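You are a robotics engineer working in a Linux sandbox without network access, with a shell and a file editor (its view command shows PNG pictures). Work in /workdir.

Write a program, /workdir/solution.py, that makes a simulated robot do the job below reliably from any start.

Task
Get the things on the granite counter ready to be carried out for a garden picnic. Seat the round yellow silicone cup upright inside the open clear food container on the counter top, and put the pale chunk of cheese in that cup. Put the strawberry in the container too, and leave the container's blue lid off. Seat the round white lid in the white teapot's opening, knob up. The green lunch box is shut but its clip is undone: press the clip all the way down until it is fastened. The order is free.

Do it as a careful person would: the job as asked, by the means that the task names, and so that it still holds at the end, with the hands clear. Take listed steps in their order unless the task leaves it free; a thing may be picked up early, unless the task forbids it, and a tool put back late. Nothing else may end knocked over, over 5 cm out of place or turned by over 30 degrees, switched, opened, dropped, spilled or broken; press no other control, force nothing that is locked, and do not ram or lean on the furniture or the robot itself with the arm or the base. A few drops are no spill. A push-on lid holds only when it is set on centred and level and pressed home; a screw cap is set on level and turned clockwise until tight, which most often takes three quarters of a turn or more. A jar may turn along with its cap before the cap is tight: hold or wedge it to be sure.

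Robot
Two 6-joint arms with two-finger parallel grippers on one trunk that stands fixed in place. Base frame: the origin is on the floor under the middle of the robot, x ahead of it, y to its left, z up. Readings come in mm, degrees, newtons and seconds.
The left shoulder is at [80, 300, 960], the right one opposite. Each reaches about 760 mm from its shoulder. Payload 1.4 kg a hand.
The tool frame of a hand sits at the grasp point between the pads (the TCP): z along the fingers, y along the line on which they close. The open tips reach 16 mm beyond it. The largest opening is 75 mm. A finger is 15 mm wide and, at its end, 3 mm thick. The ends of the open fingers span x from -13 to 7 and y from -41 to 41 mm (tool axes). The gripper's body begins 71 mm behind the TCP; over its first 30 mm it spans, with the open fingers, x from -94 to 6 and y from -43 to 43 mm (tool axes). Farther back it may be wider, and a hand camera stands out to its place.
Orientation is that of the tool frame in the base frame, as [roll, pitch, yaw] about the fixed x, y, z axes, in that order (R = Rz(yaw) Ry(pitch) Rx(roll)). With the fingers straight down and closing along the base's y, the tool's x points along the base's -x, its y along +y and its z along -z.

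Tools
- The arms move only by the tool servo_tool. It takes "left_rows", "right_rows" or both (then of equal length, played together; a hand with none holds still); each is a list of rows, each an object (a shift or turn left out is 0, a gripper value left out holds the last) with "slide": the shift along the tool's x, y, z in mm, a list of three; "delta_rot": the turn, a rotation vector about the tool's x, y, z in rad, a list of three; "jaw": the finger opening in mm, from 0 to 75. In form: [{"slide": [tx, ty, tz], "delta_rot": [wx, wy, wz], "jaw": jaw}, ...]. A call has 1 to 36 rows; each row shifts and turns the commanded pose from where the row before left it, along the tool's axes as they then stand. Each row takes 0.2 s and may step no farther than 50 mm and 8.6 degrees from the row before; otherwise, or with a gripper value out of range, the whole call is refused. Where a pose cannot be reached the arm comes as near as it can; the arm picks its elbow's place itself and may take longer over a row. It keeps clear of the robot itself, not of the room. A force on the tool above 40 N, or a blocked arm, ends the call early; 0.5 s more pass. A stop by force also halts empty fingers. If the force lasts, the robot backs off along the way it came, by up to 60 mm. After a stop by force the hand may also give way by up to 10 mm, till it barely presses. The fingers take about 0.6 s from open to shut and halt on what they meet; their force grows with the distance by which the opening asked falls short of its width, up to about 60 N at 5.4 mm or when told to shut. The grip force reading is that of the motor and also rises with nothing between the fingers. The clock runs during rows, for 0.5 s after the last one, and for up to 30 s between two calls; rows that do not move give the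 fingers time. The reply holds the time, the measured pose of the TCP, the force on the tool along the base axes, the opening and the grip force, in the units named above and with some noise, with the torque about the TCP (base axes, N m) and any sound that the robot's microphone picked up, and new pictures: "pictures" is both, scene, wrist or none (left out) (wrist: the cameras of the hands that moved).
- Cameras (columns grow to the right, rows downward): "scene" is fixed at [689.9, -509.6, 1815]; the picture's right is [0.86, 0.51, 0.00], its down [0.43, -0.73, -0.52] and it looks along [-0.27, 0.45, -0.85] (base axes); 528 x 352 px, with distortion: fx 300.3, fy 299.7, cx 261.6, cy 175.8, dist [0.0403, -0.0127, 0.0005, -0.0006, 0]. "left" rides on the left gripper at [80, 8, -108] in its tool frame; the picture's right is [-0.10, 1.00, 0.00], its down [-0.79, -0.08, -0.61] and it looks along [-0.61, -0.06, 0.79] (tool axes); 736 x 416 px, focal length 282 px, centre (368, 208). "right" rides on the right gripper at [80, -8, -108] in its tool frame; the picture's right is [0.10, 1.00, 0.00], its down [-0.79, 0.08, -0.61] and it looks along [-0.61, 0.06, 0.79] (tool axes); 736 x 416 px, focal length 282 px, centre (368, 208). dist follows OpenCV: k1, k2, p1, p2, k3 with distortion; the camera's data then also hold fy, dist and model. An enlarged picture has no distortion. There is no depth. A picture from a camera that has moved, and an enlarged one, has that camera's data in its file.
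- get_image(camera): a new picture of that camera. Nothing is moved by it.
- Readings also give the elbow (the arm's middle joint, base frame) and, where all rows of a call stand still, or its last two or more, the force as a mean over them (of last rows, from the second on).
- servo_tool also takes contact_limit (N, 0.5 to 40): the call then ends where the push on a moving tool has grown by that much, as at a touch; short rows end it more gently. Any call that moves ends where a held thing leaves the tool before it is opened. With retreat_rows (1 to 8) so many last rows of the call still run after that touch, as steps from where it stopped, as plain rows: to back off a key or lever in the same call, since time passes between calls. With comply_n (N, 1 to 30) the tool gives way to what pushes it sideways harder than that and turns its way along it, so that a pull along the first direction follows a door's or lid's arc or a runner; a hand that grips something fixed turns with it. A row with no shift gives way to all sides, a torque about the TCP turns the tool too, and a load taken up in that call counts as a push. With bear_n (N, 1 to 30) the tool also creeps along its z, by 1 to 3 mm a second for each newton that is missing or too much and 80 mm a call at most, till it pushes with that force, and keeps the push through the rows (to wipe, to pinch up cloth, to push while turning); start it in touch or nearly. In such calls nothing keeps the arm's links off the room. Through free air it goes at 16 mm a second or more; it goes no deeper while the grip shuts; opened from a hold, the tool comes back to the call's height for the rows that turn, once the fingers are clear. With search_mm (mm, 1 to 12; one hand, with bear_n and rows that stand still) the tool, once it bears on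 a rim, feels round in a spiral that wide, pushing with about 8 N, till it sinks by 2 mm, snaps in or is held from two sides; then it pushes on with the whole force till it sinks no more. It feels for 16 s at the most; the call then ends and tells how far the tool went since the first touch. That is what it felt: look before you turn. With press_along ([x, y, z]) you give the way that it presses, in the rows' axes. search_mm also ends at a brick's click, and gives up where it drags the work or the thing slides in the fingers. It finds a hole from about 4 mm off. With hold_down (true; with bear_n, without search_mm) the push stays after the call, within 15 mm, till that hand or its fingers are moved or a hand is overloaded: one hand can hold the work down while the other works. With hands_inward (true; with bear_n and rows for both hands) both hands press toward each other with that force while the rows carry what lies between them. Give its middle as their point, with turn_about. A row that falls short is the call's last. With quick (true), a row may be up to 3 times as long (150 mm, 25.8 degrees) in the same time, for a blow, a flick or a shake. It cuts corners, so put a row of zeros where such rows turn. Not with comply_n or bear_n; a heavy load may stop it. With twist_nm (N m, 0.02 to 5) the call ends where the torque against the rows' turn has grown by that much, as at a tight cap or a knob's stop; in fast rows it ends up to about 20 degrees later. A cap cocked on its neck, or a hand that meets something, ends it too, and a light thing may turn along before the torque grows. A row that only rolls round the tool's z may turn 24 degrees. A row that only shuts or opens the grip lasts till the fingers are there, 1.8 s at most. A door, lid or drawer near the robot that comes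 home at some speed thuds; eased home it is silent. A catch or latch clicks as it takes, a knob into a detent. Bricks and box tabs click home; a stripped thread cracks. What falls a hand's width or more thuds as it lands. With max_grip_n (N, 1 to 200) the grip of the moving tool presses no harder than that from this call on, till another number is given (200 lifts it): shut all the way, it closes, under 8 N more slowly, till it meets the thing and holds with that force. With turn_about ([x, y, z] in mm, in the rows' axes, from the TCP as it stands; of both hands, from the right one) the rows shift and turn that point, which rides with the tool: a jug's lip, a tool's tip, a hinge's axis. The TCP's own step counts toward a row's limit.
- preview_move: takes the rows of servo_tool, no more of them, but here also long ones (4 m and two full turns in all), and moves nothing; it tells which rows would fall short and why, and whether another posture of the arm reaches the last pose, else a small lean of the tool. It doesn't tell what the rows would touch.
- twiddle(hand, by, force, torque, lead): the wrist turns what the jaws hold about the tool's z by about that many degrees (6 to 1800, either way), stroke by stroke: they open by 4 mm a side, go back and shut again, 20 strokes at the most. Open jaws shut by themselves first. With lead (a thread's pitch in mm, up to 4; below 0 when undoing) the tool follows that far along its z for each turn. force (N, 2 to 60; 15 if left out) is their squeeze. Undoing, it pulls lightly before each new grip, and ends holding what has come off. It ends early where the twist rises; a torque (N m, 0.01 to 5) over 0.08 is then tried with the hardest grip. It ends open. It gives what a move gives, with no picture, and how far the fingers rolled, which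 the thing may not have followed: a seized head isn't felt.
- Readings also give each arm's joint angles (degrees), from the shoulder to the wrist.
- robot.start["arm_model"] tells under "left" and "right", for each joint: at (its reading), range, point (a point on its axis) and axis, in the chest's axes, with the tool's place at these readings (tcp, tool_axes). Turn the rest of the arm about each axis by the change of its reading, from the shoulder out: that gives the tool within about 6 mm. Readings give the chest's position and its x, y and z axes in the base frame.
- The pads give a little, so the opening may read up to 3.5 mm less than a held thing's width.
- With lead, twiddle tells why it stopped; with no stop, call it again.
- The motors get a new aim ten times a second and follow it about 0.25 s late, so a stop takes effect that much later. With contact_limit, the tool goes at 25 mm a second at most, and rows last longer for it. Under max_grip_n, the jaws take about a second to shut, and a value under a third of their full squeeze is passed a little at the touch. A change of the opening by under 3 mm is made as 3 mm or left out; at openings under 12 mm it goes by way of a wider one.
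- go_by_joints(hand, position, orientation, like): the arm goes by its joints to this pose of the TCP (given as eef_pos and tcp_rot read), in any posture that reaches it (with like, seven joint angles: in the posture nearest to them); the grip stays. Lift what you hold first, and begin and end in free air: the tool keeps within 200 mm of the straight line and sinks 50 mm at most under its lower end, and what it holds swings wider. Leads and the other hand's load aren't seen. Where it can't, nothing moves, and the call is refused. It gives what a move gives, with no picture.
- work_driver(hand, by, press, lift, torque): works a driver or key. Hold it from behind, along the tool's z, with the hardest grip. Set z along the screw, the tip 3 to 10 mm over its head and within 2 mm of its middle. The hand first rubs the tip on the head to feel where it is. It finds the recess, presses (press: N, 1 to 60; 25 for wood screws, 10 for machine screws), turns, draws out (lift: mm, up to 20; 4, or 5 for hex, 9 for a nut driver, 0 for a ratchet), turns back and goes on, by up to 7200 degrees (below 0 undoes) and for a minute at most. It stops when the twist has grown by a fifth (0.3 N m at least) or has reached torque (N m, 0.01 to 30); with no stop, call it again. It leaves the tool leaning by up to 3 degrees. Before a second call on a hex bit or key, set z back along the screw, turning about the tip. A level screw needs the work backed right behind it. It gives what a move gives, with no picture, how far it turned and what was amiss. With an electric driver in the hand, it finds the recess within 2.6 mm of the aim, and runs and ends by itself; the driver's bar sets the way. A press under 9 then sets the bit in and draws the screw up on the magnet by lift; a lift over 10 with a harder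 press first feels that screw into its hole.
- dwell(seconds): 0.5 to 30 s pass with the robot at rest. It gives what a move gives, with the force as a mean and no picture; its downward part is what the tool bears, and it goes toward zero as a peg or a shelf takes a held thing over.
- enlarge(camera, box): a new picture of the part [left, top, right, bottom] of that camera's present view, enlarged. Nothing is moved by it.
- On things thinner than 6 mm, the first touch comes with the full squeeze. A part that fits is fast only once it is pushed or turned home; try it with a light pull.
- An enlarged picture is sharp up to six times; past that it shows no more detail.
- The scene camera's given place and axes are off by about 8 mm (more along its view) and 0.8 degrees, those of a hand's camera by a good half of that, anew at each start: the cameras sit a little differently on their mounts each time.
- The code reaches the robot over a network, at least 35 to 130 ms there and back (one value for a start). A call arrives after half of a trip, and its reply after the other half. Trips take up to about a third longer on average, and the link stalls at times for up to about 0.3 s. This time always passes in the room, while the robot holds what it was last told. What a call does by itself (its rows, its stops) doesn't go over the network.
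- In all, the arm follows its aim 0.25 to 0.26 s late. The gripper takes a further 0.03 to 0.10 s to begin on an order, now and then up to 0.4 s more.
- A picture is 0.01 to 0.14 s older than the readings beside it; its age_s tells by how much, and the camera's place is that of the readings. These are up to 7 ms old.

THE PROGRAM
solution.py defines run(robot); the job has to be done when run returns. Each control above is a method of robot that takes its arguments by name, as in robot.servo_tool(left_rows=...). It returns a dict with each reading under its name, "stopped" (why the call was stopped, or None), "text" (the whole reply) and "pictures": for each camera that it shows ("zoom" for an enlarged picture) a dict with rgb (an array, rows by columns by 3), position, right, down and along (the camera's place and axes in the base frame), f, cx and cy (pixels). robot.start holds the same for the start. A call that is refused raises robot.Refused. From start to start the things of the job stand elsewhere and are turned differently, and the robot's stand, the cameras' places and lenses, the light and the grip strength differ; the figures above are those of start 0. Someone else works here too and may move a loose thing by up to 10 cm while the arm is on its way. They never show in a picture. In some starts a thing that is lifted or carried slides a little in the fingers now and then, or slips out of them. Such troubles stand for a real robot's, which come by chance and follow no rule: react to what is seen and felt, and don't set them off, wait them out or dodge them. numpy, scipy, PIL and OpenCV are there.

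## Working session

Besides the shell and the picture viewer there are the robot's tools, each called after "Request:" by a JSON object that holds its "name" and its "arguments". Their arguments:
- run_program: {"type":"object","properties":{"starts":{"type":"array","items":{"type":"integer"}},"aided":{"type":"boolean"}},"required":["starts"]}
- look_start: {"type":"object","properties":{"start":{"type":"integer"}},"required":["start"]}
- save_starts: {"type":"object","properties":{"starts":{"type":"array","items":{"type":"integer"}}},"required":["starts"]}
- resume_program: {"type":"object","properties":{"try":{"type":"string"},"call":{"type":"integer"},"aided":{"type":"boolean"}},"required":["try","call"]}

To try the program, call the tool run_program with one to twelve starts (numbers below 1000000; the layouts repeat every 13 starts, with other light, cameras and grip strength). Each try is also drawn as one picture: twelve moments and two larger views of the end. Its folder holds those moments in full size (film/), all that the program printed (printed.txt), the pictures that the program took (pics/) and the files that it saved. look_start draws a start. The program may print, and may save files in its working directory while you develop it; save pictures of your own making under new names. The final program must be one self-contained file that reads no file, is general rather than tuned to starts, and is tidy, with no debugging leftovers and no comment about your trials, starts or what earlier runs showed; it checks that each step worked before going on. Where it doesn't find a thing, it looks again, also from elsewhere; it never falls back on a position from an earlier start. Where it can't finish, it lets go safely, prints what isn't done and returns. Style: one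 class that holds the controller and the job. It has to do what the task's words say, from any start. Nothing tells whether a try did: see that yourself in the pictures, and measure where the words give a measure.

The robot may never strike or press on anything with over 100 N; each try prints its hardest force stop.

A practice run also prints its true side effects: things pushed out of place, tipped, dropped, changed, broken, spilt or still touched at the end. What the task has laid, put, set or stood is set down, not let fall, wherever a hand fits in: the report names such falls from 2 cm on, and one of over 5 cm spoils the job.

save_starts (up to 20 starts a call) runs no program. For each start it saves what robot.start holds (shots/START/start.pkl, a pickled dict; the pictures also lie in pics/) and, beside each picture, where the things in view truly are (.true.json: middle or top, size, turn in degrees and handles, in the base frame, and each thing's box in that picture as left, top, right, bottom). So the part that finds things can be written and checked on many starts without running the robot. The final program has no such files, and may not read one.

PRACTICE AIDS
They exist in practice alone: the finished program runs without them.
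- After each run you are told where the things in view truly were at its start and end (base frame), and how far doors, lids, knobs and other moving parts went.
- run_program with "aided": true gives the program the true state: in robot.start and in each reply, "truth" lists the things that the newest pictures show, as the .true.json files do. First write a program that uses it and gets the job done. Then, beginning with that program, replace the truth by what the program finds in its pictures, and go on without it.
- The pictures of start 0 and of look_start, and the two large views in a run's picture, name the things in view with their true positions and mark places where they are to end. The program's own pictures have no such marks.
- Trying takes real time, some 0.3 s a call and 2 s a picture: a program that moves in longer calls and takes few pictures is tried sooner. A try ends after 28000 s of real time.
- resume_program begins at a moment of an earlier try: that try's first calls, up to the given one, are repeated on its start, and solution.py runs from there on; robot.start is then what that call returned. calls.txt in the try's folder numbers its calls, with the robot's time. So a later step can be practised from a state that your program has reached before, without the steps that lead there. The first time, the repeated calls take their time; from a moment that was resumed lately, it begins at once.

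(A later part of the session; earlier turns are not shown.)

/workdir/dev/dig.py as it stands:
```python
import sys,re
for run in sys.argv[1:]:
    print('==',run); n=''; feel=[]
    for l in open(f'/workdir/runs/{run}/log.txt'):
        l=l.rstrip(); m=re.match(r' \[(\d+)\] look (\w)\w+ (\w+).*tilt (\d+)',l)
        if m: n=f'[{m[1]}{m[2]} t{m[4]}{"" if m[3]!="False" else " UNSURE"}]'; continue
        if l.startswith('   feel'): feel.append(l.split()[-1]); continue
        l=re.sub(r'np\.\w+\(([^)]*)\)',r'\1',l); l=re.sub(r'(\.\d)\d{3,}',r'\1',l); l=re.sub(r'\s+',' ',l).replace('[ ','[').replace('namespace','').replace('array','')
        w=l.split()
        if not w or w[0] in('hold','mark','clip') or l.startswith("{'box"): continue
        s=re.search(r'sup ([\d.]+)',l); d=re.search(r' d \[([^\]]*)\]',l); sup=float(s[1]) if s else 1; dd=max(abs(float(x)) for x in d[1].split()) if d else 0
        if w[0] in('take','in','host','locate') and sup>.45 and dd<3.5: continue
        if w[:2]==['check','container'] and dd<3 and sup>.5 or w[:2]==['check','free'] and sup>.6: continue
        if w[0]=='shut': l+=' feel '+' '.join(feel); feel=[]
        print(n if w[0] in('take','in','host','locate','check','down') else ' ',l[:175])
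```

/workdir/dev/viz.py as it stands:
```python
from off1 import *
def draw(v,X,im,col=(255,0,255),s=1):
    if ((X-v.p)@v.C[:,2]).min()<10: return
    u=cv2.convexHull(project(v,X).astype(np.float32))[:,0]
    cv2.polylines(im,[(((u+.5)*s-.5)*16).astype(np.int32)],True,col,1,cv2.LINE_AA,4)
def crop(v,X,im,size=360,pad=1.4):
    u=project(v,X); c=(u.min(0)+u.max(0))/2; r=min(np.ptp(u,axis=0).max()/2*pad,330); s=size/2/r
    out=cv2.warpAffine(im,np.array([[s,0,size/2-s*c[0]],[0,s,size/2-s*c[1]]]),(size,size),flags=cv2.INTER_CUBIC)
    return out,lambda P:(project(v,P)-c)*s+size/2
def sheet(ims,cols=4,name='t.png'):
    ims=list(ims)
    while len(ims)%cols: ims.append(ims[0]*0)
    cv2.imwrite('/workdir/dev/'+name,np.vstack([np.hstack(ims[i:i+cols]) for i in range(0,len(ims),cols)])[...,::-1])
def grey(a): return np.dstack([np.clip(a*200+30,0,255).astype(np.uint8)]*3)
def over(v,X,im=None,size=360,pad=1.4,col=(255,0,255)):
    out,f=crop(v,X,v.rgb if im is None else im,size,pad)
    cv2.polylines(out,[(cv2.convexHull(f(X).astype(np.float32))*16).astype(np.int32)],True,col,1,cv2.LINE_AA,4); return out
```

Request:
{"name": "run_program", "arguments": {"starts": [3,5,4], "aided": true}}

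```text
start 3: the program ran to its end; ended at 370 s after 192 calls; force stops 0; side effects: none; picture: runs/047_start3/film.png
truly, at the start (base frame, mm): muffin cup middle [531.0, 244.0, 930.0], turned -18.0 degrees; food container middle [662.0, 124.0, 943.0], turned 115.0 degrees; parmesan chunk middle [520.0, 51.0, 927.0], turned -31.0 degrees; strawberry middle [467.0, 134.0, 928.0], turned 0.0 degrees; teapot lid middle [419.0, -221.0, 934.0], turned -2.0 degrees; teapot middle [679.0, -236.0, 973.0], turned -53.0 degrees; lunch box clip middle [591.0, 360.0, 976.0], turned to 90.0 degrees (shut 0.0, open 90.0); dishwasher start button middle [326.0, -275.0, 835.0], slid to -0.0 (shut 0.0, open 3.0); narrow cabinet drawer middle [531.0, 437.0, 775.0], slid to 0.0 (shut 0.0, open 400.0); lunch box lid middle [679.0, 362.0, 982.0], turned to -0.0 degrees (shut 0.0, open 105.0); lunch box middle [678.0, 360.0, 936.0], turned -90.0 degrees
truly, at the end (base frame, mm): muffin cup middle [664.0, 113.0, 934.0], turned 0.0 degrees; food container middle [648.0, 126.0, 943.0], turned 115.0 degrees; parmesan chunk middle [664.0, 114.0, 951.0], turned -17.0 degrees; strawberry middle [663.0, 154.0, 932.0], turned 1.0 degrees; teapot lid middle [684.0, -239.0, 1043.0], turned 18.0 degrees; teapot middle [680.0, -238.0, 973.0], turned -50.0 degrees; lunch box clip middle [603.0, 360.0, 949.0], turned to -0.0 degrees (shut 0.0, open 90.0); lunch box lid middle [680.0, 362.0, 982.0], turned to -0.0 degrees (shut 0.0, open 105.0); lunch box middle [679.0, 360.0, 936.0], turned -90.0 degrees
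truly, parts that move: lunch box clip turns from 0 (shut) to 90 (open) degrees: 90 at the start, -0 to 90 on the way, -0 at the end; dishwasher start button slides from 0 (shut) to 3 (open) mm: -0 at the start, -0 to -0 on the way, -0 at the end; narrow cabinet drawer slides from 0 (shut) to 400 (open) mm: 0 at the start, 0 to 0 on the way, 0 at the end; lunch box lid turns from 0 (shut) to 105 (open) degrees: -0 at the start, -0 to -0 on the way, -0 at the end; sink tip-out front turns from 0 (shut) to 38 (open) degrees: -0 at the start, -0 to -0 on the way, -0 at the end; garbage disposal switch turns from -24 (shut) to 24 (open) degrees: -24 at the start, -24 to -24 on the way, -24 at the end
END calls 192 cpu 48

start 5: the program ran to its end; ended at 346 s after 178 calls; force stops 0; side effects: none; picture: runs/047_start5/film.png
truly, at the start (base frame, mm): muffin cup middle [650.0, 190.0, 930.0], turned 46.0 degrees; food container middle [616.0, 47.0, 943.0], turned -161.0 degrees; parmesan chunk middle [454.0, 131.0, 927.0], turned -176.0 degrees; strawberry middle [453.0, 232.0, 928.0], turned -64.0 degrees; teapot lid middle [507.0, -127.0, 934.0], turned -154.0 degrees; teapot middle [650.0, -166.0, 973.0], turned -90.0 degrees; lunch box clip middle [539.0, 370.0, 976.0], turned to 90.0 degrees (shut 0.0, open 90.0); dishwasher start button middle [426.0, -325.0, 835.0], slid to -0.0 (shut 0.0, open 3.0); lunch box middle [626.0, 370.0, 936.0], turned -90.0 degrees; lunch box lid middle [627.0, 372.0, 982.0], turned to -0.0 degrees (shut 0.0, open 105.0); narrow cabinet drawer middle [631.0, 387.0, 775.0], slid to 0.0 (shut 0.0, open 400.0)
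truly, at the end (base frame, mm): muffin cup middle [621.0, 51.0, 934.0], turned 10.0 degrees; food container middle [616.0, 47.0, 943.0], turned -161.0 degrees; parmesan chunk middle [620.0, 52.0, 946.0], turned 145.0 degrees; strawberry middle [657.0, 40.0, 932.0], turned -81.0 degrees; teapot lid middle [652.0, -167.0, 1043.0], turned -161.0 degrees; teapot middle [651.0, -166.0, 973.0], turned -90.0 degrees; lunch box clip middle [551.0, 370.0, 949.0], turned to -0.0 degrees (shut 0.0, open 90.0); dishwasher start button middle [426.0, -325.0, 835.0], slid to -0.0 (shut 0.0, open 3.0); lunch box lid middle [627.0, 372.0, 982.0], turned to -0.0 degrees (shut 0.0, open 105.0); lunch box middle [627.0, 370.0, 936.0], turned -90.0 degrees; narrow cabinet drawer middle [631.0, 387.0, 775.0], slid to 0.0 (shut 0.0, open 400.0)
truly, parts that move: lunch box clip turns from 0 (shut) to 90 (open) degrees: 90 at the start, -0 to 90 on the way, -0 at the end; dishwasher start button slides from 0 (shut) to 3 (open) mm: -0 at the start, -0 to -0 on the way, -0 at the end; lunch box lid turns from 0 (shut) to 105 (open) degrees: -0 at the start, -0 to -0 on the way, -0 at the end; narrow cabinet drawer slides from 0 (shut) to 400 (open) mm: 0 at the start, 0 to 0 on the way, 0 at the end; garbage disposal switch turns from -24 (shut) to 24 (open) degrees: -24 at the start, -24 to -24 on the way, -24 at the end
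END calls 178 cpu 63

start 4: the program ran to its end; ended at 616 s after 310 calls; force stops 0; side effects: muffin cup is still touched; picture: runs/047_start4/film.png
truly, at the start (base frame, mm): muffin cup middle [490.0, 100.0, 930.0], turned 100.0 degrees; food container middle [619.0, -80.0, 943.0], turned -85.0 degrees; parmesan chunk middle [432.0, -13.0, 927.0], turned 89.0 degrees; strawberry middle [509.0, -24.0, 928.0], turned 119.0 degrees; teapot lid middle [470.0, -195.0, 934.0], turned -55.0 degrees; teapot middle [698.0, -313.0, 973.0], turned -114.0 degrees; lunch box clip middle [539.0, 234.0, 976.0], turned to 90.0 degrees (shut 0.0, open 90.0); dishwasher start button middle [426.0, -475.0, 835.0], slid to -0.0 (shut 0.0, open 3.0); lunch box middle [626.0, 234.0, 936.0], turned -90.0 degrees; lunch box lid middle [627.0, 236.0, 982.0], turned to -0.0 degrees (shut 0.0, open 105.0); narrow cabinet drawer middle [631.0, 237.0, 775.0], slid to 0.0 (shut 0.0, open 400.0); dishwasher door middle [455.0, -272.0, 489.0], turned to 0.0 degrees (shut 0.0, open 88.0)
truly, at the end (base frame, mm): muffin cup middle [355.0, -405.0, 1080.0], turned 21.0 degrees; food container middle [587.0, -92.0, 943.0], turned -92.0 degrees; parmesan chunk middle [345.0, -402.0, 1089.0], turned 70.0 degrees; strawberry middle [557.0, -125.0, 929.0], turned 152.0 degrees; teapot lid middle [700.0, -317.0, 1043.0], turned -69.0 degrees; teapot middle [698.0, -313.0, 973.0], turned -114.0 degrees; lunch box clip middle [551.0, 234.0, 949.0], turned to 0.0 degrees (shut 0.0, open 90.0); dishwasher start button middle [426.0, -475.0, 835.0], slid to -0.0 (shut 0.0, open 3.0); lunch box lid middle [628.0, 236.0, 982.0], turned to -0.0 degrees (shut 0.0,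 open 105.0); lunch box middle [627.0, 234.0, 936.0], turned -90.0 degrees
truly, parts that move: lunch box clip turns from 0 (shut) to 90 (open) degrees: 90 at the start, -0 to 90 on the way, 0 at the end; dishwasher start button slides from 0 (shut) to 3 (open) mm: -0 at the start, -0 to -0 on the way, -0 at the end; lunch box lid turns from 0 (shut) to 105 (open) degrees: -0 at the start, -0 to -0 on the way, -0 at the end; narrow cabinet drawer slides from 0 (shut) to 400 (open) mm: 0 at the start, 0 to 0 on the way, 0 at the end; dishwasher door turns from 0 (shut) to 88 (open) degrees: 0 at the start, 0 to 0 on the way, 0 at the end; toaster cancel button slides from 0 (shut) to 3 (open) mm: -0 at the start, -0 to -0 on the way, -0 at the end; garbage disposal switch turns from -24 (shut) to 24 (open) degrees: -24 at the start, -24 to -24 on the way, -24 at the end
TROUBLE the lid did not stay where it was put
TROUBLE the cheese did not stay where it was put
TROUBLE the cup was not found
TROUBLE the cup was not found
TROUBLE the cup was not found
TROUBLE the cup was not found
TROUBLE the cup was not found
Not done: the cheese is not in the cup (the cup was not found).
END calls 310 cpu 75
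```

```bash
cd /workdir/dev; python3 dig.py 047_start4 | cut -c1-190 | head -60
```

```text
== 047_start4
  lid (risk=1.0, hand='right', pinch=26, yaw=10.0, goal=([696.5, -317.2, 1024.5, 0. , 0. , -3.7]))
   shut lid gap 18.9 25.9 TRUE [470. -194. 934.] -55.0 0 feel 
   put risk 0.4 [0. 0. 110.5]
[44r t53]  host teapot [696.5 -317.2 972.9] [0. 0. 243.] d [0. 0. 0.] sup 0.00 gap 18.9 26.3 TRUE [698. -313. 973.] -114.0 0
   sunk 1.8
[44r t53]  down lid [703.6 -318.1 1042.5] [-0.6 -4.3 -3.9] d [8.6 -1.1 -1.9] sup 0.00 gap 18.9 26.9 TRUE [700. -317. 1043.] -69.0 1
[57r t53]  check teapot [697.3 -317.1 972.7] [0. 0. 243.] d [0.7 0.1 -0.2] sup 0.60 TRUE [698. -313. 973.] -114.0 0
[59r t61]  check teapot [696.4 -313.8 977.1] [0. 0. 243.] d [-0.2 3.4 4.2] sup 0.61 TRUE [698. -313. 973.] -114.0 0
[59r t61]  check lid [698.8 -318.6 1043.6] [-1.5 5.2 0. ] d [0.5 -1.9 0.7] sup 0.34 fill 0.62 TRUE [700. -317. 1043.] -69.0 0
   ajar 2.1
[61r t57]  check teapot [696.3 -321.8 976.9] [0. 0. 243.] d [-0.3 -4.7 4. ] sup 0.70 TRUE [698. -313. 973.] -114.0 0
[61r t57]  check lid [698.4 -319.5 1041.9] [1.3 3.3 0. ] d [0.7 -1.9 -1.1] sup 0.28 fill 0.80 TRUE [700. -317. 1043.] -69.0 0
   ajar 1.6
  TROUBLE the lid did not stay where it was put
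[65r t55]  check teapot [697.5 -317. 972.5] [0. 0. 243.] d [0.5 0.2 -0.4] sup 0.64 TRUE [698. -313. 973.] -114.0 0
[67r t62]  check teapot [696.4 -313.7 977.2] [0. 0. 243.] d [-0.7 3.5 4.3] sup 0.73 TRUE [698. -313. 973.] -114.0 0
[67r t62]  check lid [699.8 -320.1 1040.7] [4.8 3. 0. ] d [1.7 -1.2 -2.2] sup 0.36 fill 0.69 TRUE [700. -317. 1043.] -69.0 0
   ajar 2.1
[69r t56]  check teapot [697. -317.2 973.3] [0. 0. 243.] d [-0.1 -0. 0.4] sup 0.65 TRUE [698. -313. 973.] -114.0 0
[69r t56]  check lid [700.4 -319.6 1042. ] [1.8 -0.6 0. ] d [3.5 -1.8 -1. ] sup 0.34 fill 0.80 TRUE [700. -317. 1043.] -69.0 0
   ajar 1.1
  berry (risk=4.1, hand='right', pinch=20, yaw=20.0, goal=([639.8, -99.3, 929.2, -4. , 0.7, -5.2]))
   shut berry gap 27.2 1.9 TRUE [509. -23. 928.] 119.0 23 feel 
   put risk 2.4 [-28.7 -17.3 10.9]
[87r t51]  in hand berry [642.1 -108.5 962.8] [-3.5 -0.2 -9.9] d [0. 0. 0.] sup 0.30 fill 0.49 gap 27.2 1.5 TRUE [643. -109. 966.] 89.0 20
[87r t51]  down berry [641. -106.9 934.9] [-4.5 2.4 -9.6] d [0.6 0. -1.5] sup 0.00 gap 27.2 2.3 TRUE [643. -108. 937.] 88.0 20
[95r t34]  check berry [644.4 -106.9 928.6] [0. 0. -10.] d [4.7 0.6 0. ] sup 1.00 fill 0.72 TRUE [643. -107. 932.] 92.0 23
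  cup (risk=2.0, hand='right', pinch=15, yaw=290.0, goal=([624.1, -63.9, 920.6, -4.5, -0.4, -97.3]))
   shut cup gap 2.9 7.6 TRUE [493. 101. 932.] 95.0 4 feel 
   put risk 2.7 [15.3 -3.6 7.8]
[114r t46]  in hand cup [621.2 -64.5 973.2] [-2.1 7.3 -97.4] d [-4.9 -0.6 4.2] sup 0.47 fill 0.75 gap 2.9 7.5 TRUE [628. -65. 968.] 62.0 6
[114r t46]  down cup [624.1 -63.4 940.8] [-4.2 0.3 -100.8] d [1.9 0.2 3.8] sup 0.00 gap 2.9 8.3 TRUE [633. -65. 940.] 59.0 13
[130r t29]  check container [618.4 -82.4 942.8] [0. 0. 91.4] d [-1.3 -2.1 0. ] sup 0.05 TRUE [595. -89. 943.] -93.0 0
[130r t29]  check cup [604.9 -79.4 929.2] [0. 0. -100.8] d [-19.1 -14.8 -3. ] sup 0.79 fill 0.95 TRUE [602. -79. 934.] 54.0 0
  cheese (risk=1.4, hand='right', pinch=52, yaw=88.4, goal=([606.1, -77.6, 939. , 3.4, 0.7, 103.7]))
   shut cheese gap 37.7 4.5 TRUE [432. -11. 927.] 89.0 0 feel 
[142r t38]  in hand cheese [431.6 -13.2 950.4] [-0.9 1. 89.5] d [0. 0. 0.] sup 0.20 fill 0.26 gap 37.2 6.6 TRUE [428. -14. 937.] 89.0 1
   put risk 1.0 [3.1 14.5 24.1]
[144r t47]  in hand cheese [601.6 -80.2 1015.5] [8. -5.6 100. ] d [0. 0. 0.] sup 0.12 fill 0.64 gap 37.2 6.6 TRUE [600. -78. 1002.] 100.0 10
[144r t47]  host container [609. -87. 942.8] [0. 0. 99.8] d [-10.7 -6.7 0. ] sup 0.32 fill 0.62 gap 37.2 6.6 TRUE [595. -89. 943.] -93.0 0
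[147l t43]  locate container [595.6 -89.4 942.8] [0. 0. 86.9] d [-24.1 -9.2 0. ] sup 0.73 gap 37.2 6.9 TRUE [595. -89. 943.] -93.0 0
   put risk 1.1 [2.9 14.6 23.5]
[150r t40]  in hand cheese [570.7 -86.8 1007.2] [7.5 -1. 85.8] d [0. 0. 0.] sup 0.21 fill 0.56 gap 37.2 6.9 TRUE [569. -84. 990.] 85.0 10
[156r t38]  in hand cheese [583. -88. 973.8] [5.8 2.8 84.7] d [-0.9 0.2 -1.2] sup 0.41 fill 0.58 gap 37.2 5.7 TRUE [580. -87. 959.] 84.0 4
[156r t38]  down cheese [580.1 -87.3 948.3] [5.6 4.1 85.1] d [-1.9 -0.4 -2.2] sup 0.00 gap 37.7 4.9 TRUE [575. -84. 949.] 85.0 13
[175r t32]  check container [587.9 -91.8 942.8] [0. 0. 87.5] d [-7.7 -2.4 0. ] sup 0.77 TRUE [587. -92. 943.] -92.0 0
[175r t32]  check cheese [573.3 -89.2 945. ] [0. 0. 85.8] d [1.9 -0.6 0. ] sup 0.00 fill 0.02 TRUE [559. -124. 1021.] 15.0 75
[178l t33]  check cheese [573.6 -89.4 945. ] [0. 0. 85.8] d [1.9 -0.6 0. ] sup 0.00 fill 0.00 TRUE [337. -401. 1088.] 69.0 32
[181r t22]  check cheese [573.7 -89.5 945. ] [0. 0. 86.] d [1.9 -0.6 0. ] sup 0.00 fill 0.11 TRUE [537. -123. 1031.] -156.0 48
  TROUBLE the cheese did not stay where it was put
[183r t29]  locate cup [507.4 -81.7 929.2] [0. 0. -107.4] d [-66.3 7.8 0. ] sup 0.12 TRUE [516. -121. 1025.] 151.0 32
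[186l t39]  locate cup [583.5 -106.5 929.2] [0. 0. -107.4] d [9.9 -17. 0. ] sup 0.04 TRUE [348. -402. 1077.] 21.0 24
[189r t34]  locate cup [580.4 -91.9 929.2] [0. 0. -107.4] d [6.7 -2.3 0. ] sup 0.03 TRUE [532. -137. 1045.] -23.0 31
  TROUBLE the cup was not found
  TROUBLE the cup was not found
  TROUBLE the cup was not found
  TROUBLE the cup was not found
  TROUBLE the cup was not found
   [308] !! None ['heard: click'] [-3.8 -0.2 0.3]
```

```bash
cd /workdir/dev && python3 dig.py 047_start3 047_start5 | cut -c1-170
```

```text
== 047_start3
  lid (risk=1.4, hand='right', pinch=25, yaw=170.0, goal=([677.4, -245. , 1024.5, -0. , -0. , -175.3]))
   shut lid gap 18.8 28.7 TRUE [419. -220. 934.] -1.0 0 feel 
   put risk 0.3 [0. 0. 110.5]
[51r t61 UNSURE]  host teapot [686.3 -245.7 975.7] [0. 0. 303.] d [8.9 -0.7 2.8] sup 0.14 fill 0.49 gap 18.6 28.0 TRUE [679. -236. 973.] -53.0 0
   sunk 16.3
   put risk 0.3 [0. 0. 110.5]
[64r t55]  in hand lid [637.6 -253.2 1105.1] [-3.6 4.2 -172.6] d [8.2 -4. -6.4] sup 0.57 fill 0.17 gap 18.6 28.2 TRUE [633. -245. 1108.] 19.0 2
[64r t55]  host teapot [679.5 -244. 972.9] [0. 0. 303.] d [2. 1.8 0. ] sup 0.00 fill 0.38 gap 18.6 28.2 TRUE [679. -236. 973.] -53.0 0
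[70r t61]  in hand lid [671.8 -243.2 1057.2] [2.5 -2.6 -175.9] d [-5.2 3. 2.2] sup 0.58 fill 0.51 gap 18.6 28.6 TRUE [672. -238. 1057.] 17.0 5
[70r t61]  host teapot [675.2 -244.5 972.9] [0. 0. 303.] d [-2.3 1.4 0. ] sup 0.00 fill 0.93 gap 18.6 28.6 TRUE [679. -236. 973.] -53.0 0
   sunk -2.2
   sunk -1.9
[70r t61]  down lid [685.9 -245.6 1046.3] [0.6 -5.8 -175.5] d [10.4 0.4 1.9] sup 0.00 gap 18.4 26.5 TRUE [684. -239. 1043.] 18.0 0
[81r t52]  check teapot [676.9 -246.1 975.2] [0. 0. 303.] d [-0.6 -0.2 2.3] sup 0.59 TRUE [680. -238. 973.] -50.0 0
[83r t56]  check teapot [677.4 -252.1 978.8] [0. 0. 303.] d [-0.2 -6.3 5.9] sup 0.54 TRUE [680. -238. 973.] -50.0 0
[83r t56]  check lid [677.9 -241.4 1043.2] [-3. 3.7 0. ] d [-0.9 3.4 0.3] sup 0.41 fill 0.84 TRUE [684. -239. 1043.] 18.0 0
   ajar 1.9
[86l t66]  check teapot [677.5 -243.4 976.1] [0. 0. 303.] d [-0. 2.5 3.2] sup 0.58 TRUE [680. -238. 973.] -50.0 0
[86l t66]  check lid [679.3 -245.4 1042.5] [0.8 -0.2 0. ] d [1.8 0.7 -0.5] sup 0.30 fill 0.88 TRUE [684. -239. 1043.] 18.0 0
   ajar 0.8
  berry (risk=7.9, hand='left', pinch=19, yaw=160.0, goal=([672.9, 149.3, 926. , 4.1, -4.7, -164.2]))
  relay 7.8 [357.6 -18.8 916. 0. 0. -92.3]
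   shut berry gap 24.4 4.3 TRUE [468. 136. 928.] 1.0 23 feel 
   put risk 6.8 [-34.5 -19.2 15.1]
[98l t53]  host container [678.9 131.9 942.8] [0. 0. 110.9] d [19.2 8.7 0. ] sup 0.24 fill 0.82 gap 24.2 4.6 TRUE [662. 124. 943.] 115.0 0
   put risk 7.3 [18.2 -20.9 13.3]
[108l t44]  down berry [671.4 146. 940.1] [9.8 -1.6 147.5] d [-0.2 0.2 1.4] sup 0.00 gap 23.8 2.1 TRUE [672. 143. 942.] -6.0 39
[120l t33]  check berry [674.2 146.5 928.6] [0. 0. 148.2] d [3.3 -3.6 0. ] sup 0.95 fill 0.50 TRUE [674. 147. 932.] 4.0 22
  cup (risk=3.8, hand='left', pinch=16, yaw=100.0, goal=([660.1, 103.3, 922.5, 1.5, 2.4, 109.4]))
   shut cup gap 2.4 8.9 TRUE [533. 246. 931.] -14.0 3 feel 
   put risk 4.7 [-22. 7.2 13.2]
[137l t47]  in hand cup [661.3 101.9 976.6] [-5.4 7.6 106.6] d [-4.9 -0. 3.8] sup 0.49 fill 0.70 gap 2.0 7.5 TRUE [670. 104. 971.] -2.0 4
[137l t47]  down cup [663.5 102.3 941.7] [-2. 3.1 110.2] d [-0.3 0.2 -0.7] sup 0.00 gap 2.2 8.7 TRUE [673. 109. 936.] 1.0 6
[146l t33]  check container [645.4 123.6 942.8] [0. 0. 114.8] d [-14.7 -0.8 0. ] sup 0.75 TRUE [648. 126. 943.] 115.0 0
[146l t33]  check cup [663. 109.2 929.2] [0. 0. 109.7] d [15.1 8.3 -3. ] sup 0.64 fill 0.95 TRUE [663. 111. 934.] -2.0 0
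  cheese (risk=1.1, hand='left', pinch=19, yaw=149.0, goal=([661. , 109.5, 938.4, -2.3, -3.3, 156.4]))
   shut cheese gap 31.6 6.2 TRUE [519. 50. 927.] -31.0 0 feel 
   put risk 0.9 [-19.1 -8.1 21.9]
[159l t55]  host container [664. 98. 942.8] [0. 0. 120.8] d [18.6 -25.6 0. ] sup 0.23 fill 0.53 gap 31.6 5.7 TRUE [648. 126. 943.] 115.0 0
   put risk 0.8 [-20.2 -9.3 21.9]
[170l t50]  down cheese [662.8 112.3 950.5] [-1.5 -2.1 161.1] d [0.7 -0.3 1.6] sup 0.00 gap 31.6 5.5 TRUE [663. 113. 951.] -19.0 3
   [178] !! None [] [-0.6 -0.5 0.7]
[182l t37]  check cheese [662.9 111.6 945. ] [0. 0. 160.5] d [0.6 -2.3 0. ] sup 0.00 fill 0.75 TRUE [664. 114. 951.] -17.0 3
   [190] !! None ['heard: click'] [2.8 1.2 4. ]
   press 27 [2.5 -0.6 0.9] 1
  END calls 192 cpu 48
== 047_start5
  lid (risk=0.5, hand='right', pinch=23, yaw=200.0, goal=([649.1, -172.3, 1024.5, -0. , -0. , -167.7]))
   shut lid gap 18.7 27.4 TRUE [507. -126. 934.] -154.0 0 feel 
   put risk 0.2 [0. 0. 110.5]
[46r t54]  host teapot [666.2 -38.8 972.9] [0. 0. 273.] d [17. 133.5 0. ] sup 0.25 fill 0.34 gap 18.7 27.8 TRUE [650. -166. 973.] -90.0 0
   put risk 0.2 [0. 0. 110.5]
[53r t52]  host teapot [719.7 -58. 972.9] [0. 0. 273.] d [70.6 114.5 0. ] sup 0.07 fill 0.46 gap 18.7 27.8 TRUE [650. -166. 973.] -90.0 0
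[58r t57]  host teapot [773.5 -108.2 972.9] [0. 0. 273.] d [124.5 64.3 0. ] sup 0.04 fill 0.75 gap 18.7 28.0 TRUE [650. -166. 973.] -90.0 0
   sunk 2.8
[58r t57]  down lid [654.3 -169.9 1041.6] [1. -4.6 -168.9] d [6.9 2.9 -2.9] sup 0.00 gap 18.7 27.9 TRUE [652. -167. 1043.] -161.0 0
[66r t49]  check teapot [650.3 -172.2 972.4] [0. 0. 273.] d [1.2 0.2 -0.5] sup 0.43 TRUE [651. -166. 973.] -90.0 0
[69l t67]  check teapot [650.1 -169.7 976.2] [0. 0. 273.] d [1. 2.7 3.3] sup 0.65 TRUE [651. -166. 973.] -90.0 0
[69l t67]  check lid [649.3 -171.2 1043.6] [0.9 3.3 0. ] d [-0.9 1.5 0.7] sup 0.40 fill 0.85 TRUE [652. -167. 1043.] -161.0 0
   ajar 1.8
[72r t56]  check teapot [649.8 -172. 973.1] [0. 0. 273.] d [0.8 0.4 0.2] sup 0.59 TRUE [651. -166. 973.] -90.0 0
[72r t56]  check lid [649.8 -172.2 1042.7] [2. -0.4 0. ] d [0.9 0.9 -0.3] sup 0.34 fill 0.92 TRUE [652. -167. 1043.] -161.0 0
   ajar 1.3
  berry (risk=8.0, hand='left', pinch=18, yaw=350.0, goal=([597.3, 29.7, 931.7, -5.7, 2.3, -2.2]))
  relay 8.0 [454.4 217.4 916. 0. 0. 105. ]
   shut berry gap 25.7 3.8 TRUE [453. 232. 928.] -64.0 23 feel 
   put risk 8.4 [-17.4 -24.2 15. ]
[86l t54]  host container [719.3 47.4 942.8] [0. 0. -30.1] d [103.9 2.7 0. ] sup 0.19 fill 0.44 gap 25.7 4.2 TRUE [616. 47. 943.] -161.0 0
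   put risk 7.9 [34.4 -17.5 11.3]
[93l t54]  host container [703.3 88. 942.8] [0. 0. 10.6] d [88.3 43.3 0. ] sup 0.32 fill 0.46 gap 25.7 4.7 TRUE [616. 47. 943.] -161.0 0
[99l t54]  in hand berry [651.8 38. 965.8] [3.3 -12. -25.5] d [0. 0. 0.] sup 0.00 fill 0.01 gap 25.7 4.7 TRUE [653. 40. 969.] -84.0 30
[99l t54]  down berry [654.1 39.3 936.9] [4.2 -8.9 -25.7] d [-0.3 0.1 0.2] sup 0.00 gap 25.7 4.2 TRUE [655. 40. 939.] -83.0 27
[113l t37]  check berry [657.6 36.8 928.6] [0. 0. -25.9] d [2. -4. 0.] sup 0.95 fill 0.38 TRUE [657. 40. 932.] -81.0 23
  cup (risk=5.1, hand='left', pinch=17, yaw=240.0, goal=([617. , 53.8, 927.8, -0.9, 4.6, -149.5]))
  relay 5.7 [597.6 170.8 916. 0. 0. -171.3]
   shut cup gap 2.0 4.8 TRUE [652. 188. 932.] 41.0 2 feel 
   put risk 6.1 [6. 8.8 14.4]
[133l t49]  in hand cup [617.5 54.7 971.4] [-3.1 1.8 -149. ] d [0. 0. 0.] sup 0.36 fill 0.68 gap 2.0 5.8 TRUE [620. 52. 970.] 10.0 5
[133l t49]  down cup [618.9 55.8 942.9] [-1.8 4.5 -148.8] d [0. -0.5 -0.8] sup 0.00 gap 2.0 5.7 TRUE [620. 52. 941.] 11.0 4
[141l t37]  check cup [620.5 49.1 932.2] [0. 0. -148.6] d [2.9 -6.4 0. ] sup 0.90 fill 0.88 TRUE [621. 51. 934.] 9.0 0
  cheese (risk=1.4, hand='left', pinch=18, yaw=3.7, goal=([622.3, 49.8, 938. , 3.9, -2. , -18.6]))
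   shut cheese gap 32.0 1.4 TRUE [454. 130. 927.] -176.0 0 feel 
   put risk 0.7 [7.8 1.5 23.9]
[160l t61]  in hand cheese [621. 50.2 975.9] [1.4 -6.4 -33.5] d [0. 0. 0.] sup 0.08 fill 0.45 gap 32.0 1.6 TRUE [621. 52. 978.] 146.0 16
[160l t61]  host container [607.2 45.9 942.8] [0. 0. 26.2] d [-7.6 0.2 0. ] sup 0.19 fill 0.40 gap 32.0 1.6 TRUE [616. 47. 943.] -161.0 0
[160l t61]  down cheese [621.6 49.9 950.4] [2.4 -4. -33.9] d [0.7 0.8 -0.4] sup 0.00 gap 32.0 2.2 TRUE [622. 52. 952.] 145.0 14
[168l t39]  check cheese [620.4 48.6 948. ] [0. 0. -34.7] d [-2. -1.4 0. ] sup 0.00 fill 0.87 TRUE [620. 52. 946.] 145.0 19
   [176] !! None ['heard: click'] [-7.8 -1.2 -2.8]
   press 27 [2. -0.3 -0.7] 1
  END calls 178 cpu 63
```

```bash
cd /workdir/dev && cat rows.py; cat showlog.py; python3 rows.py 047_start4 112 129
```

```text
from lab import *
import sys
V,L=pickle.load(open(f'/workdir/runs/{sys.argv[1]}/log.pkl','rb')); a,b=int(sys.argv[2]),int(sys.argv[3])
c=Picnic(SimpleNamespace(start={}))
for n,name,kw,r in L:
    h='left' if 'left_rows' in kw else 'right' if 'right_rows' in kw else None
    if not h: continue
    if a<=n<=b:
        p0,R=c.reading(h); p=p0.copy(); R0=R.copy()
        for w in kw[h+'_rows']: p=p+R@w.get('slide',[0,0,0]); R=R@spin(np.degrees(w.get('delta_rot',[0,0,0])))
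    c.reply=r
    if a<=n<=b: p1,R1=c.reading(h); print(n,len(kw[h+'_rows']),'asked',p-p0,unspin(R@R0.T),'went',p1-p0,unspin(R1@R0.T),'F',np.array(r[h+'_force']),'t',r['t'])
import pickle,sys,numpy as np
sys.path.insert(0,'/workdir/dev')
np.set_printoptions(suppress=True,precision=1,linewidth=220)
V,L=pickle.load(open(f'/workdir/runs/{sys.argv[1]}/log.pkl','rb')); a,b=int(sys.argv[2]),int(sys.argv[3])
for n,name,kw,r in L:
    if not a<=n<=b: continue
    ex=[l[:110] for l in r['text'].split('\n') if not any(l.startswith(w) for w in ('t:','left','right','chest','stops so','taken'))]
    h='left' if 'left_rows' in kw else 'right' if 'right_rows' in kw else None
    if h: print(n,h[0],len(kw[h+'_rows']),np.array(r[h+'_eef_pos']),np.delete(r[h+'_joint angles'],2),'F',np.array(r[h+'_force']),r[h+'_finger_gap'],r[h+'_gripper_force'],*ex)
    else: print(n,name,kw.get('camera',''),*ex)
112 5 asked [  2.6   2.4 -40.4] [-1.1  3.9  0.3] went [  1.8   0.9 -23.6] [-0.6  2.4 -0. ] F [1.6 0.8 0.9] t 213.9
113 3 asked [  0.8   1.5 -16.8] [-0.4  1.5  0.3] went [  1.5   2.3 -17.6] [-0.3  1.6  0.5] F [1.6 0.8 1. ] t 215.1
115 5 asked [ -0.8   2.3 -35.7] [-2.6 -4.9 -2.7] went [  6.9   3.  -30.5] [-1.8 -6.3 -2.7] F [6.  2.5 2.8] t 217.2
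116 2 asked [-7.7 -0.7 -5.2] [-0.7  1.4 -0. ] went [-3.9 -0.9 -0.5] [-0.2  0.  -0.3] F [5.6 0.7 3. ] t 218.2
117 2 asked [-3.7  0.2 -4.6] [-0.3  0.7  0.1] went [-1.2  0.3 -0.3] [-0.2 -0.1 -0.2] F [ 3.5 -0.4  1.9] t 219.2
118 2 asked [-2.5 -0.1 -4.3] [-0.2  0.6  0.1] went [-1.4 -0.3 -0.1] [ 0.  -0.2  0. ] F [ 0.2 -1.4  1.8] t 220.2
119 2 asked [-1.2  0.2 -4.1] [-0.2  0.5  0.1] went [-0.5 -0.1  0. ] [ 0.1 -0.3  0. ] F [2.1 0.2 2. ] t 221.2
120 2 asked [-0.7  0.2 -4.1] [-0.2  0.4  0. ] went [0.1 0.2 0. ] [-0.  -0.  -0.1] F [4.2 0.5 5.8] t 222.2
121 2 asked [-0.8  0.  -4.1] [-0.2  0.4  0. ] went [-0.5 -0.1  0. ] [-0.1 -0.2  0. ] F [ 2.3 -1.1  4.4] t 223.2
122 2 asked [-0.3  0.1 -4.1] [-0.2  0.4  0. ] went [ 0.2  0.1 -0.3] [-0.1 -0.1 -0.1] F [ 2.5 -2.2  4.2] t 224.2
123 2 asked [-0.5  0.  -3.8] [-0.2  0.4  0. ] went [ 0.2  0.1 -0.2] [ 0.1 -0.  -0. ] F [-0.1 -1.1  5. ] t 225.2
124 2 asked [-0.7 -0.1 -3.6] [-0.2  0.4  0. ] went [-0.3  0.1 -0.3] [0. 0. 0.] F [-0.6 -2.   5.1] t 226.3
126 4 asked [0. 0. 0.] [0. 0. 0.] went [-4.7  1.4 -4.4] [-0.5  1.3  0.2] F [-0.9 -1.2  5.4] t 227.8
127 5 asked [-2.6 -6.5 24.5] [ 0.5 -1.3 -0.2] went [-6.6 -3.4 -2.9] [-0.8  2.2  0.1] F [1.7 0.6 1.4] t 229.4
128 5 asked [-4.  -3.5 68.3] [ 1.3 -3.5 -0.4] went [-13.7  -6.8  45.8] [0.2 0.5 0.2] F [-2.8 -1.6 -2.6] t 231.0
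129 12 asked [13.2  0.9 10.6] [ 44.5  25.6 -50.2] went [13.6  1.8 20.1] [ 45.   24.8 -49.5] F [-12.1  -3.5  -5.3] t 234.1
```

```bash
cd /workdir/dev && cat v4.py; python3 v4.py 047_start4:114,116,117,118,119,120,121,122,123,124,125,126,130
```

```text
from viz import *
# whole views with the believed things drawn in: RUN:n ...
ims=[]; C={}
for a in sys.argv[1:]:
    run,ns=a.split(':')
    if run not in C: C[run]=pickle.load(open(f'/workdir/runs/{run}/log.pkl','rb'))[0]
    for n in ns.split(','):
        v=SimpleNamespace(**[d for d in C[run] if d['n']==int(n)][0]); im=v.rgb.copy()
        for k,at in v.at.items():
            draw(v,placed(THINGS[k].hull,at),im)
            if k=='teapot':
                X=placed(THINGS[k].extras[:,:3],at)
                for u,d in zip(project(v,X),(X-v.p)@v.C[:,2]):
                    if d>10: cv2.circle(im,tuple(u.astype(int).tolist()),3,(0,255,0),-1)
        cv2.putText(im,run[:3]+run[9:]+':'+n,(4,22),0,.7,(255,0,0),2); ims.append(cv2.resize(im,None,fx=.7,fy=.7,interpolation=cv2.INTER_AREA))
sheet(ims,3)Traceback (most recent call last):
  File "/workdir/dev/v4.py", line 8, in <module>
    v=SimpleNamespace(**[d for d in C[run] if d['n']==int(n)][0]); im=v.rgb.copy()
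                        ~~~~~~~~~~~~~~~~~~~~~~~~~~~~~~~~~~~~~^^^
IndexError: list index out of range
```

```bash
cd /workdir/dev && sed -i "s/^            draw(v,placed(THINGS\[k\].hull,at),im)/            draw(v,placed(THINGS[k].hull,at),im)/" v4.py && python3 v4.py 047_start4:111,114,125,130,144,156 && grep -n "\[11[0-9]\]\|\[12[0-9]\]" -A2 ../runs/047_start4/log.txt | cut -c1-200
```

```text
Traceback (most recent call last):
  File "/workdir/dev/v4.py", line 8, in <module>
    v=SimpleNamespace(**[d for d in C[run] if d['n']==int(n)][0]); im=v.rgb.copy()
                        ~~~~~~~~~~~~~~~~~~~~~~~~~~~~~~~~~~~~~^^^
IndexError: list index out of range
```

View /workdir/dev/t.png

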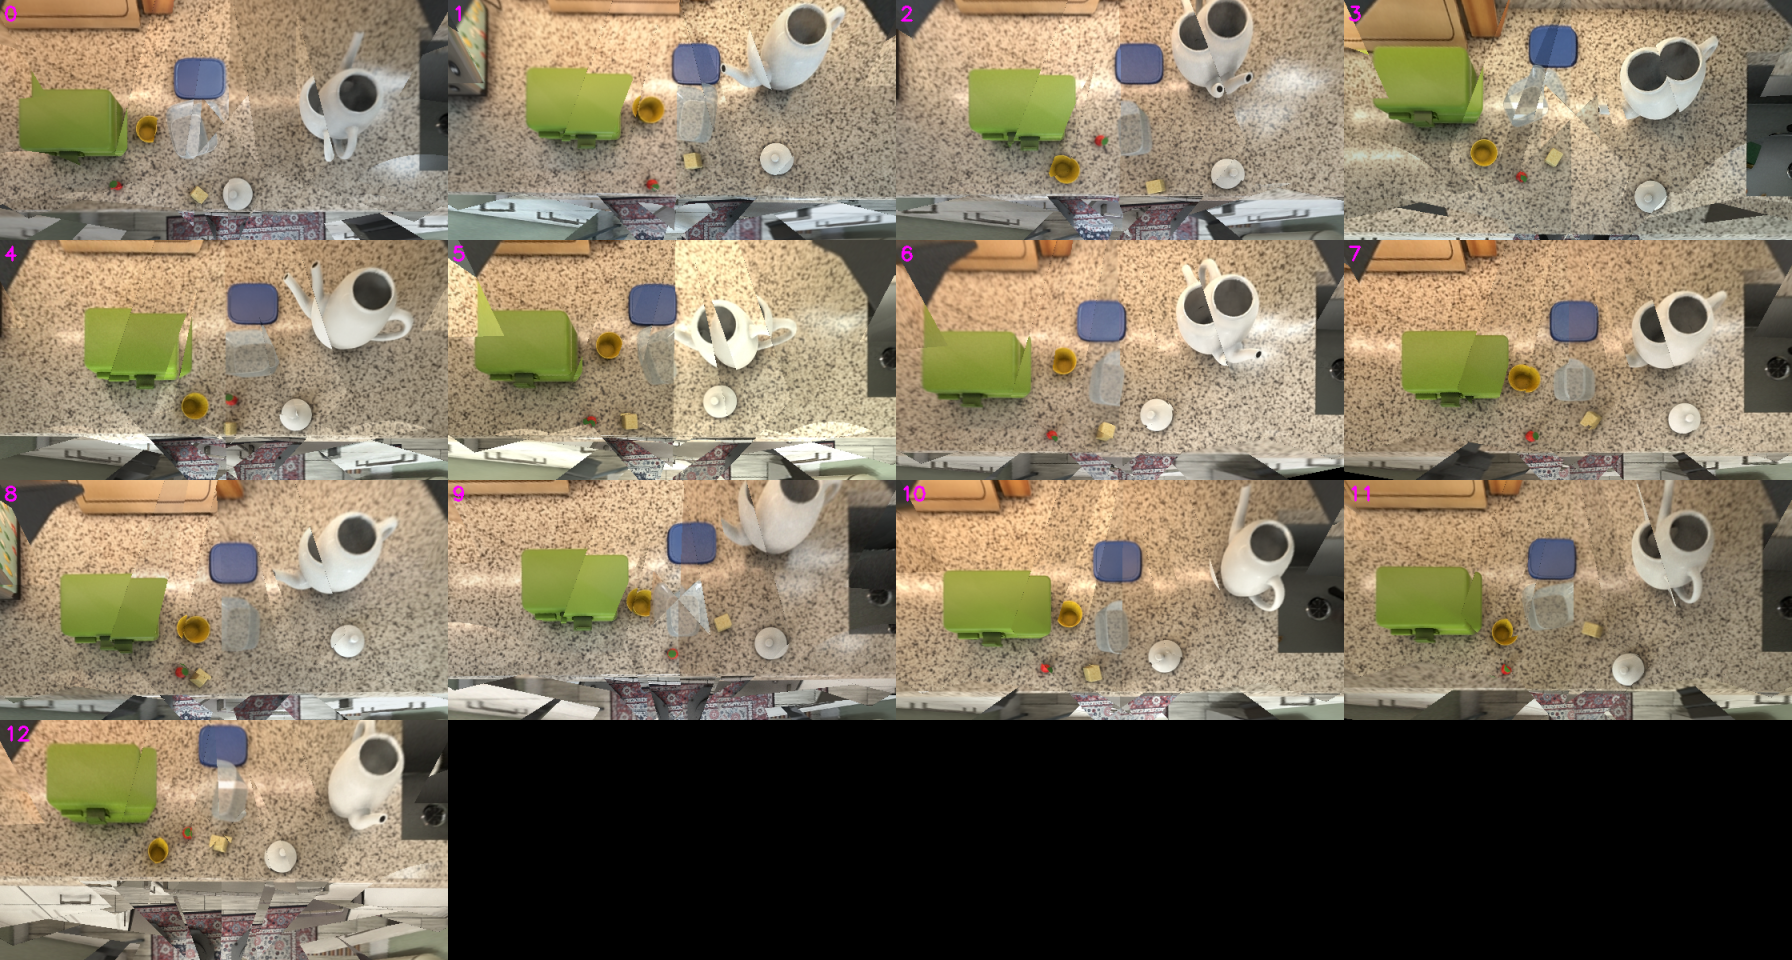

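```bash
cd /workdir/dev && sed -i "s/v=SimpleNamespace(\*\*\[d for d in C\[run\] if d\['n'\]==int(n)\]\[0\])/v=SimpleNamespace(**min(C[run],key=lambda d:abs(d['n']-int(n)))); n=str(v.n)/" v4.py && python3 v4.py 047_start4:110,114,125,130,142,144,156,173,175 && sed -n '/shut cup/,/check cup/p' ../runs/047_start4/log.txt | cut -c1-200
```

```text
   shut cup gap 2.9 7.6 TRUE [493. 101. 932.] 95.0 4
 [108] look right 334 moved [0.1 0.2 0.3] at [497.7  67.1 982.9] tilt 40
   hold [-2.   0.  -1.5  0.   4.7  0.   0.2]
   in hand cup [489.1  99.9 964.8] [ -1.6   4.1 -68.4] d [-2.  -1.7  2.4] sup 0.65 fill 0.76 gap 2.9 7.9 TRUE [491. 101. 963.] 95.0 3
   put risk 2.7412549533432413 [15.3 -3.6  7.8]
 [110] look right 207 moved [-0.5  1.1 -0.8] at [ 607.8  -92.4 1015.7] tilt 46
   hold [0.3 0.  0.2 0.  2.6 0.  0.2]
   in hand cup [618.9 -60.6 997. ] [ -1.9  -0.5 -98.8] d [-1.7  0.4 -0.4] sup 0.72 fill 0.75 gap 2.9 8.1 TRUE [623. -61. 996.] 64.0 6
   host container [620.1 -80.3 942.8] [ 0.   0.  94.9] d [ 0.4 -0.1  0. ] sup 0.88 fill 0.83 gap 2.9 8.1 TRUE [619. -80. 943.] -85.0 0
 [114] look right 257 moved [ 0.4 -1.1  0.6] at [612.3 -94.8 988.7] tilt 46
   hold [-3.4  0.  -2.5  0.   8.4  0.   0.1]
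   in hand cup [621.2 -64.5 973.2] [ -2.1   7.3 -97.4] d [-4.9 -0.6  4.2] sup 0.47 fill 0.75 gap 2.9 7.5 TRUE [628. -65. 968.] 62.0 6
   host container [620.1 -80.4 942.8] [ 0.   0.  95.1] d [ 0.4 -0.2  0. ] sup 0.83 fill 0.85 gap 2.9 7.5 TRUE [619. -80. 943.] -85.0 0
   down cup [624.1 -63.4 940.8] [  -4.2    0.3 -100.8] d [1.9 0.2 3.8] sup 0.00 gap 2.9 8.3 TRUE [633. -65. 940.] 59.0 13
 [130] look right 307 moved [-0.7  2.1  1.1] at [ 600.2  -96.6 1016.4] tilt 29
   check container [618.4 -82.4 942.8] [ 0.   0.  91.4] d [-1.3 -2.1  0. ] sup 0.05 TRUE [595. -89. 943.] -93.0 0
   check cup [604.9 -79.4 929.2] [   0.     0.  -100.8] d [-19.1 -14.8  -3. ] sup 0.79 fill 0.95 TRUE [602. -79. 934.] 54.0 0
```

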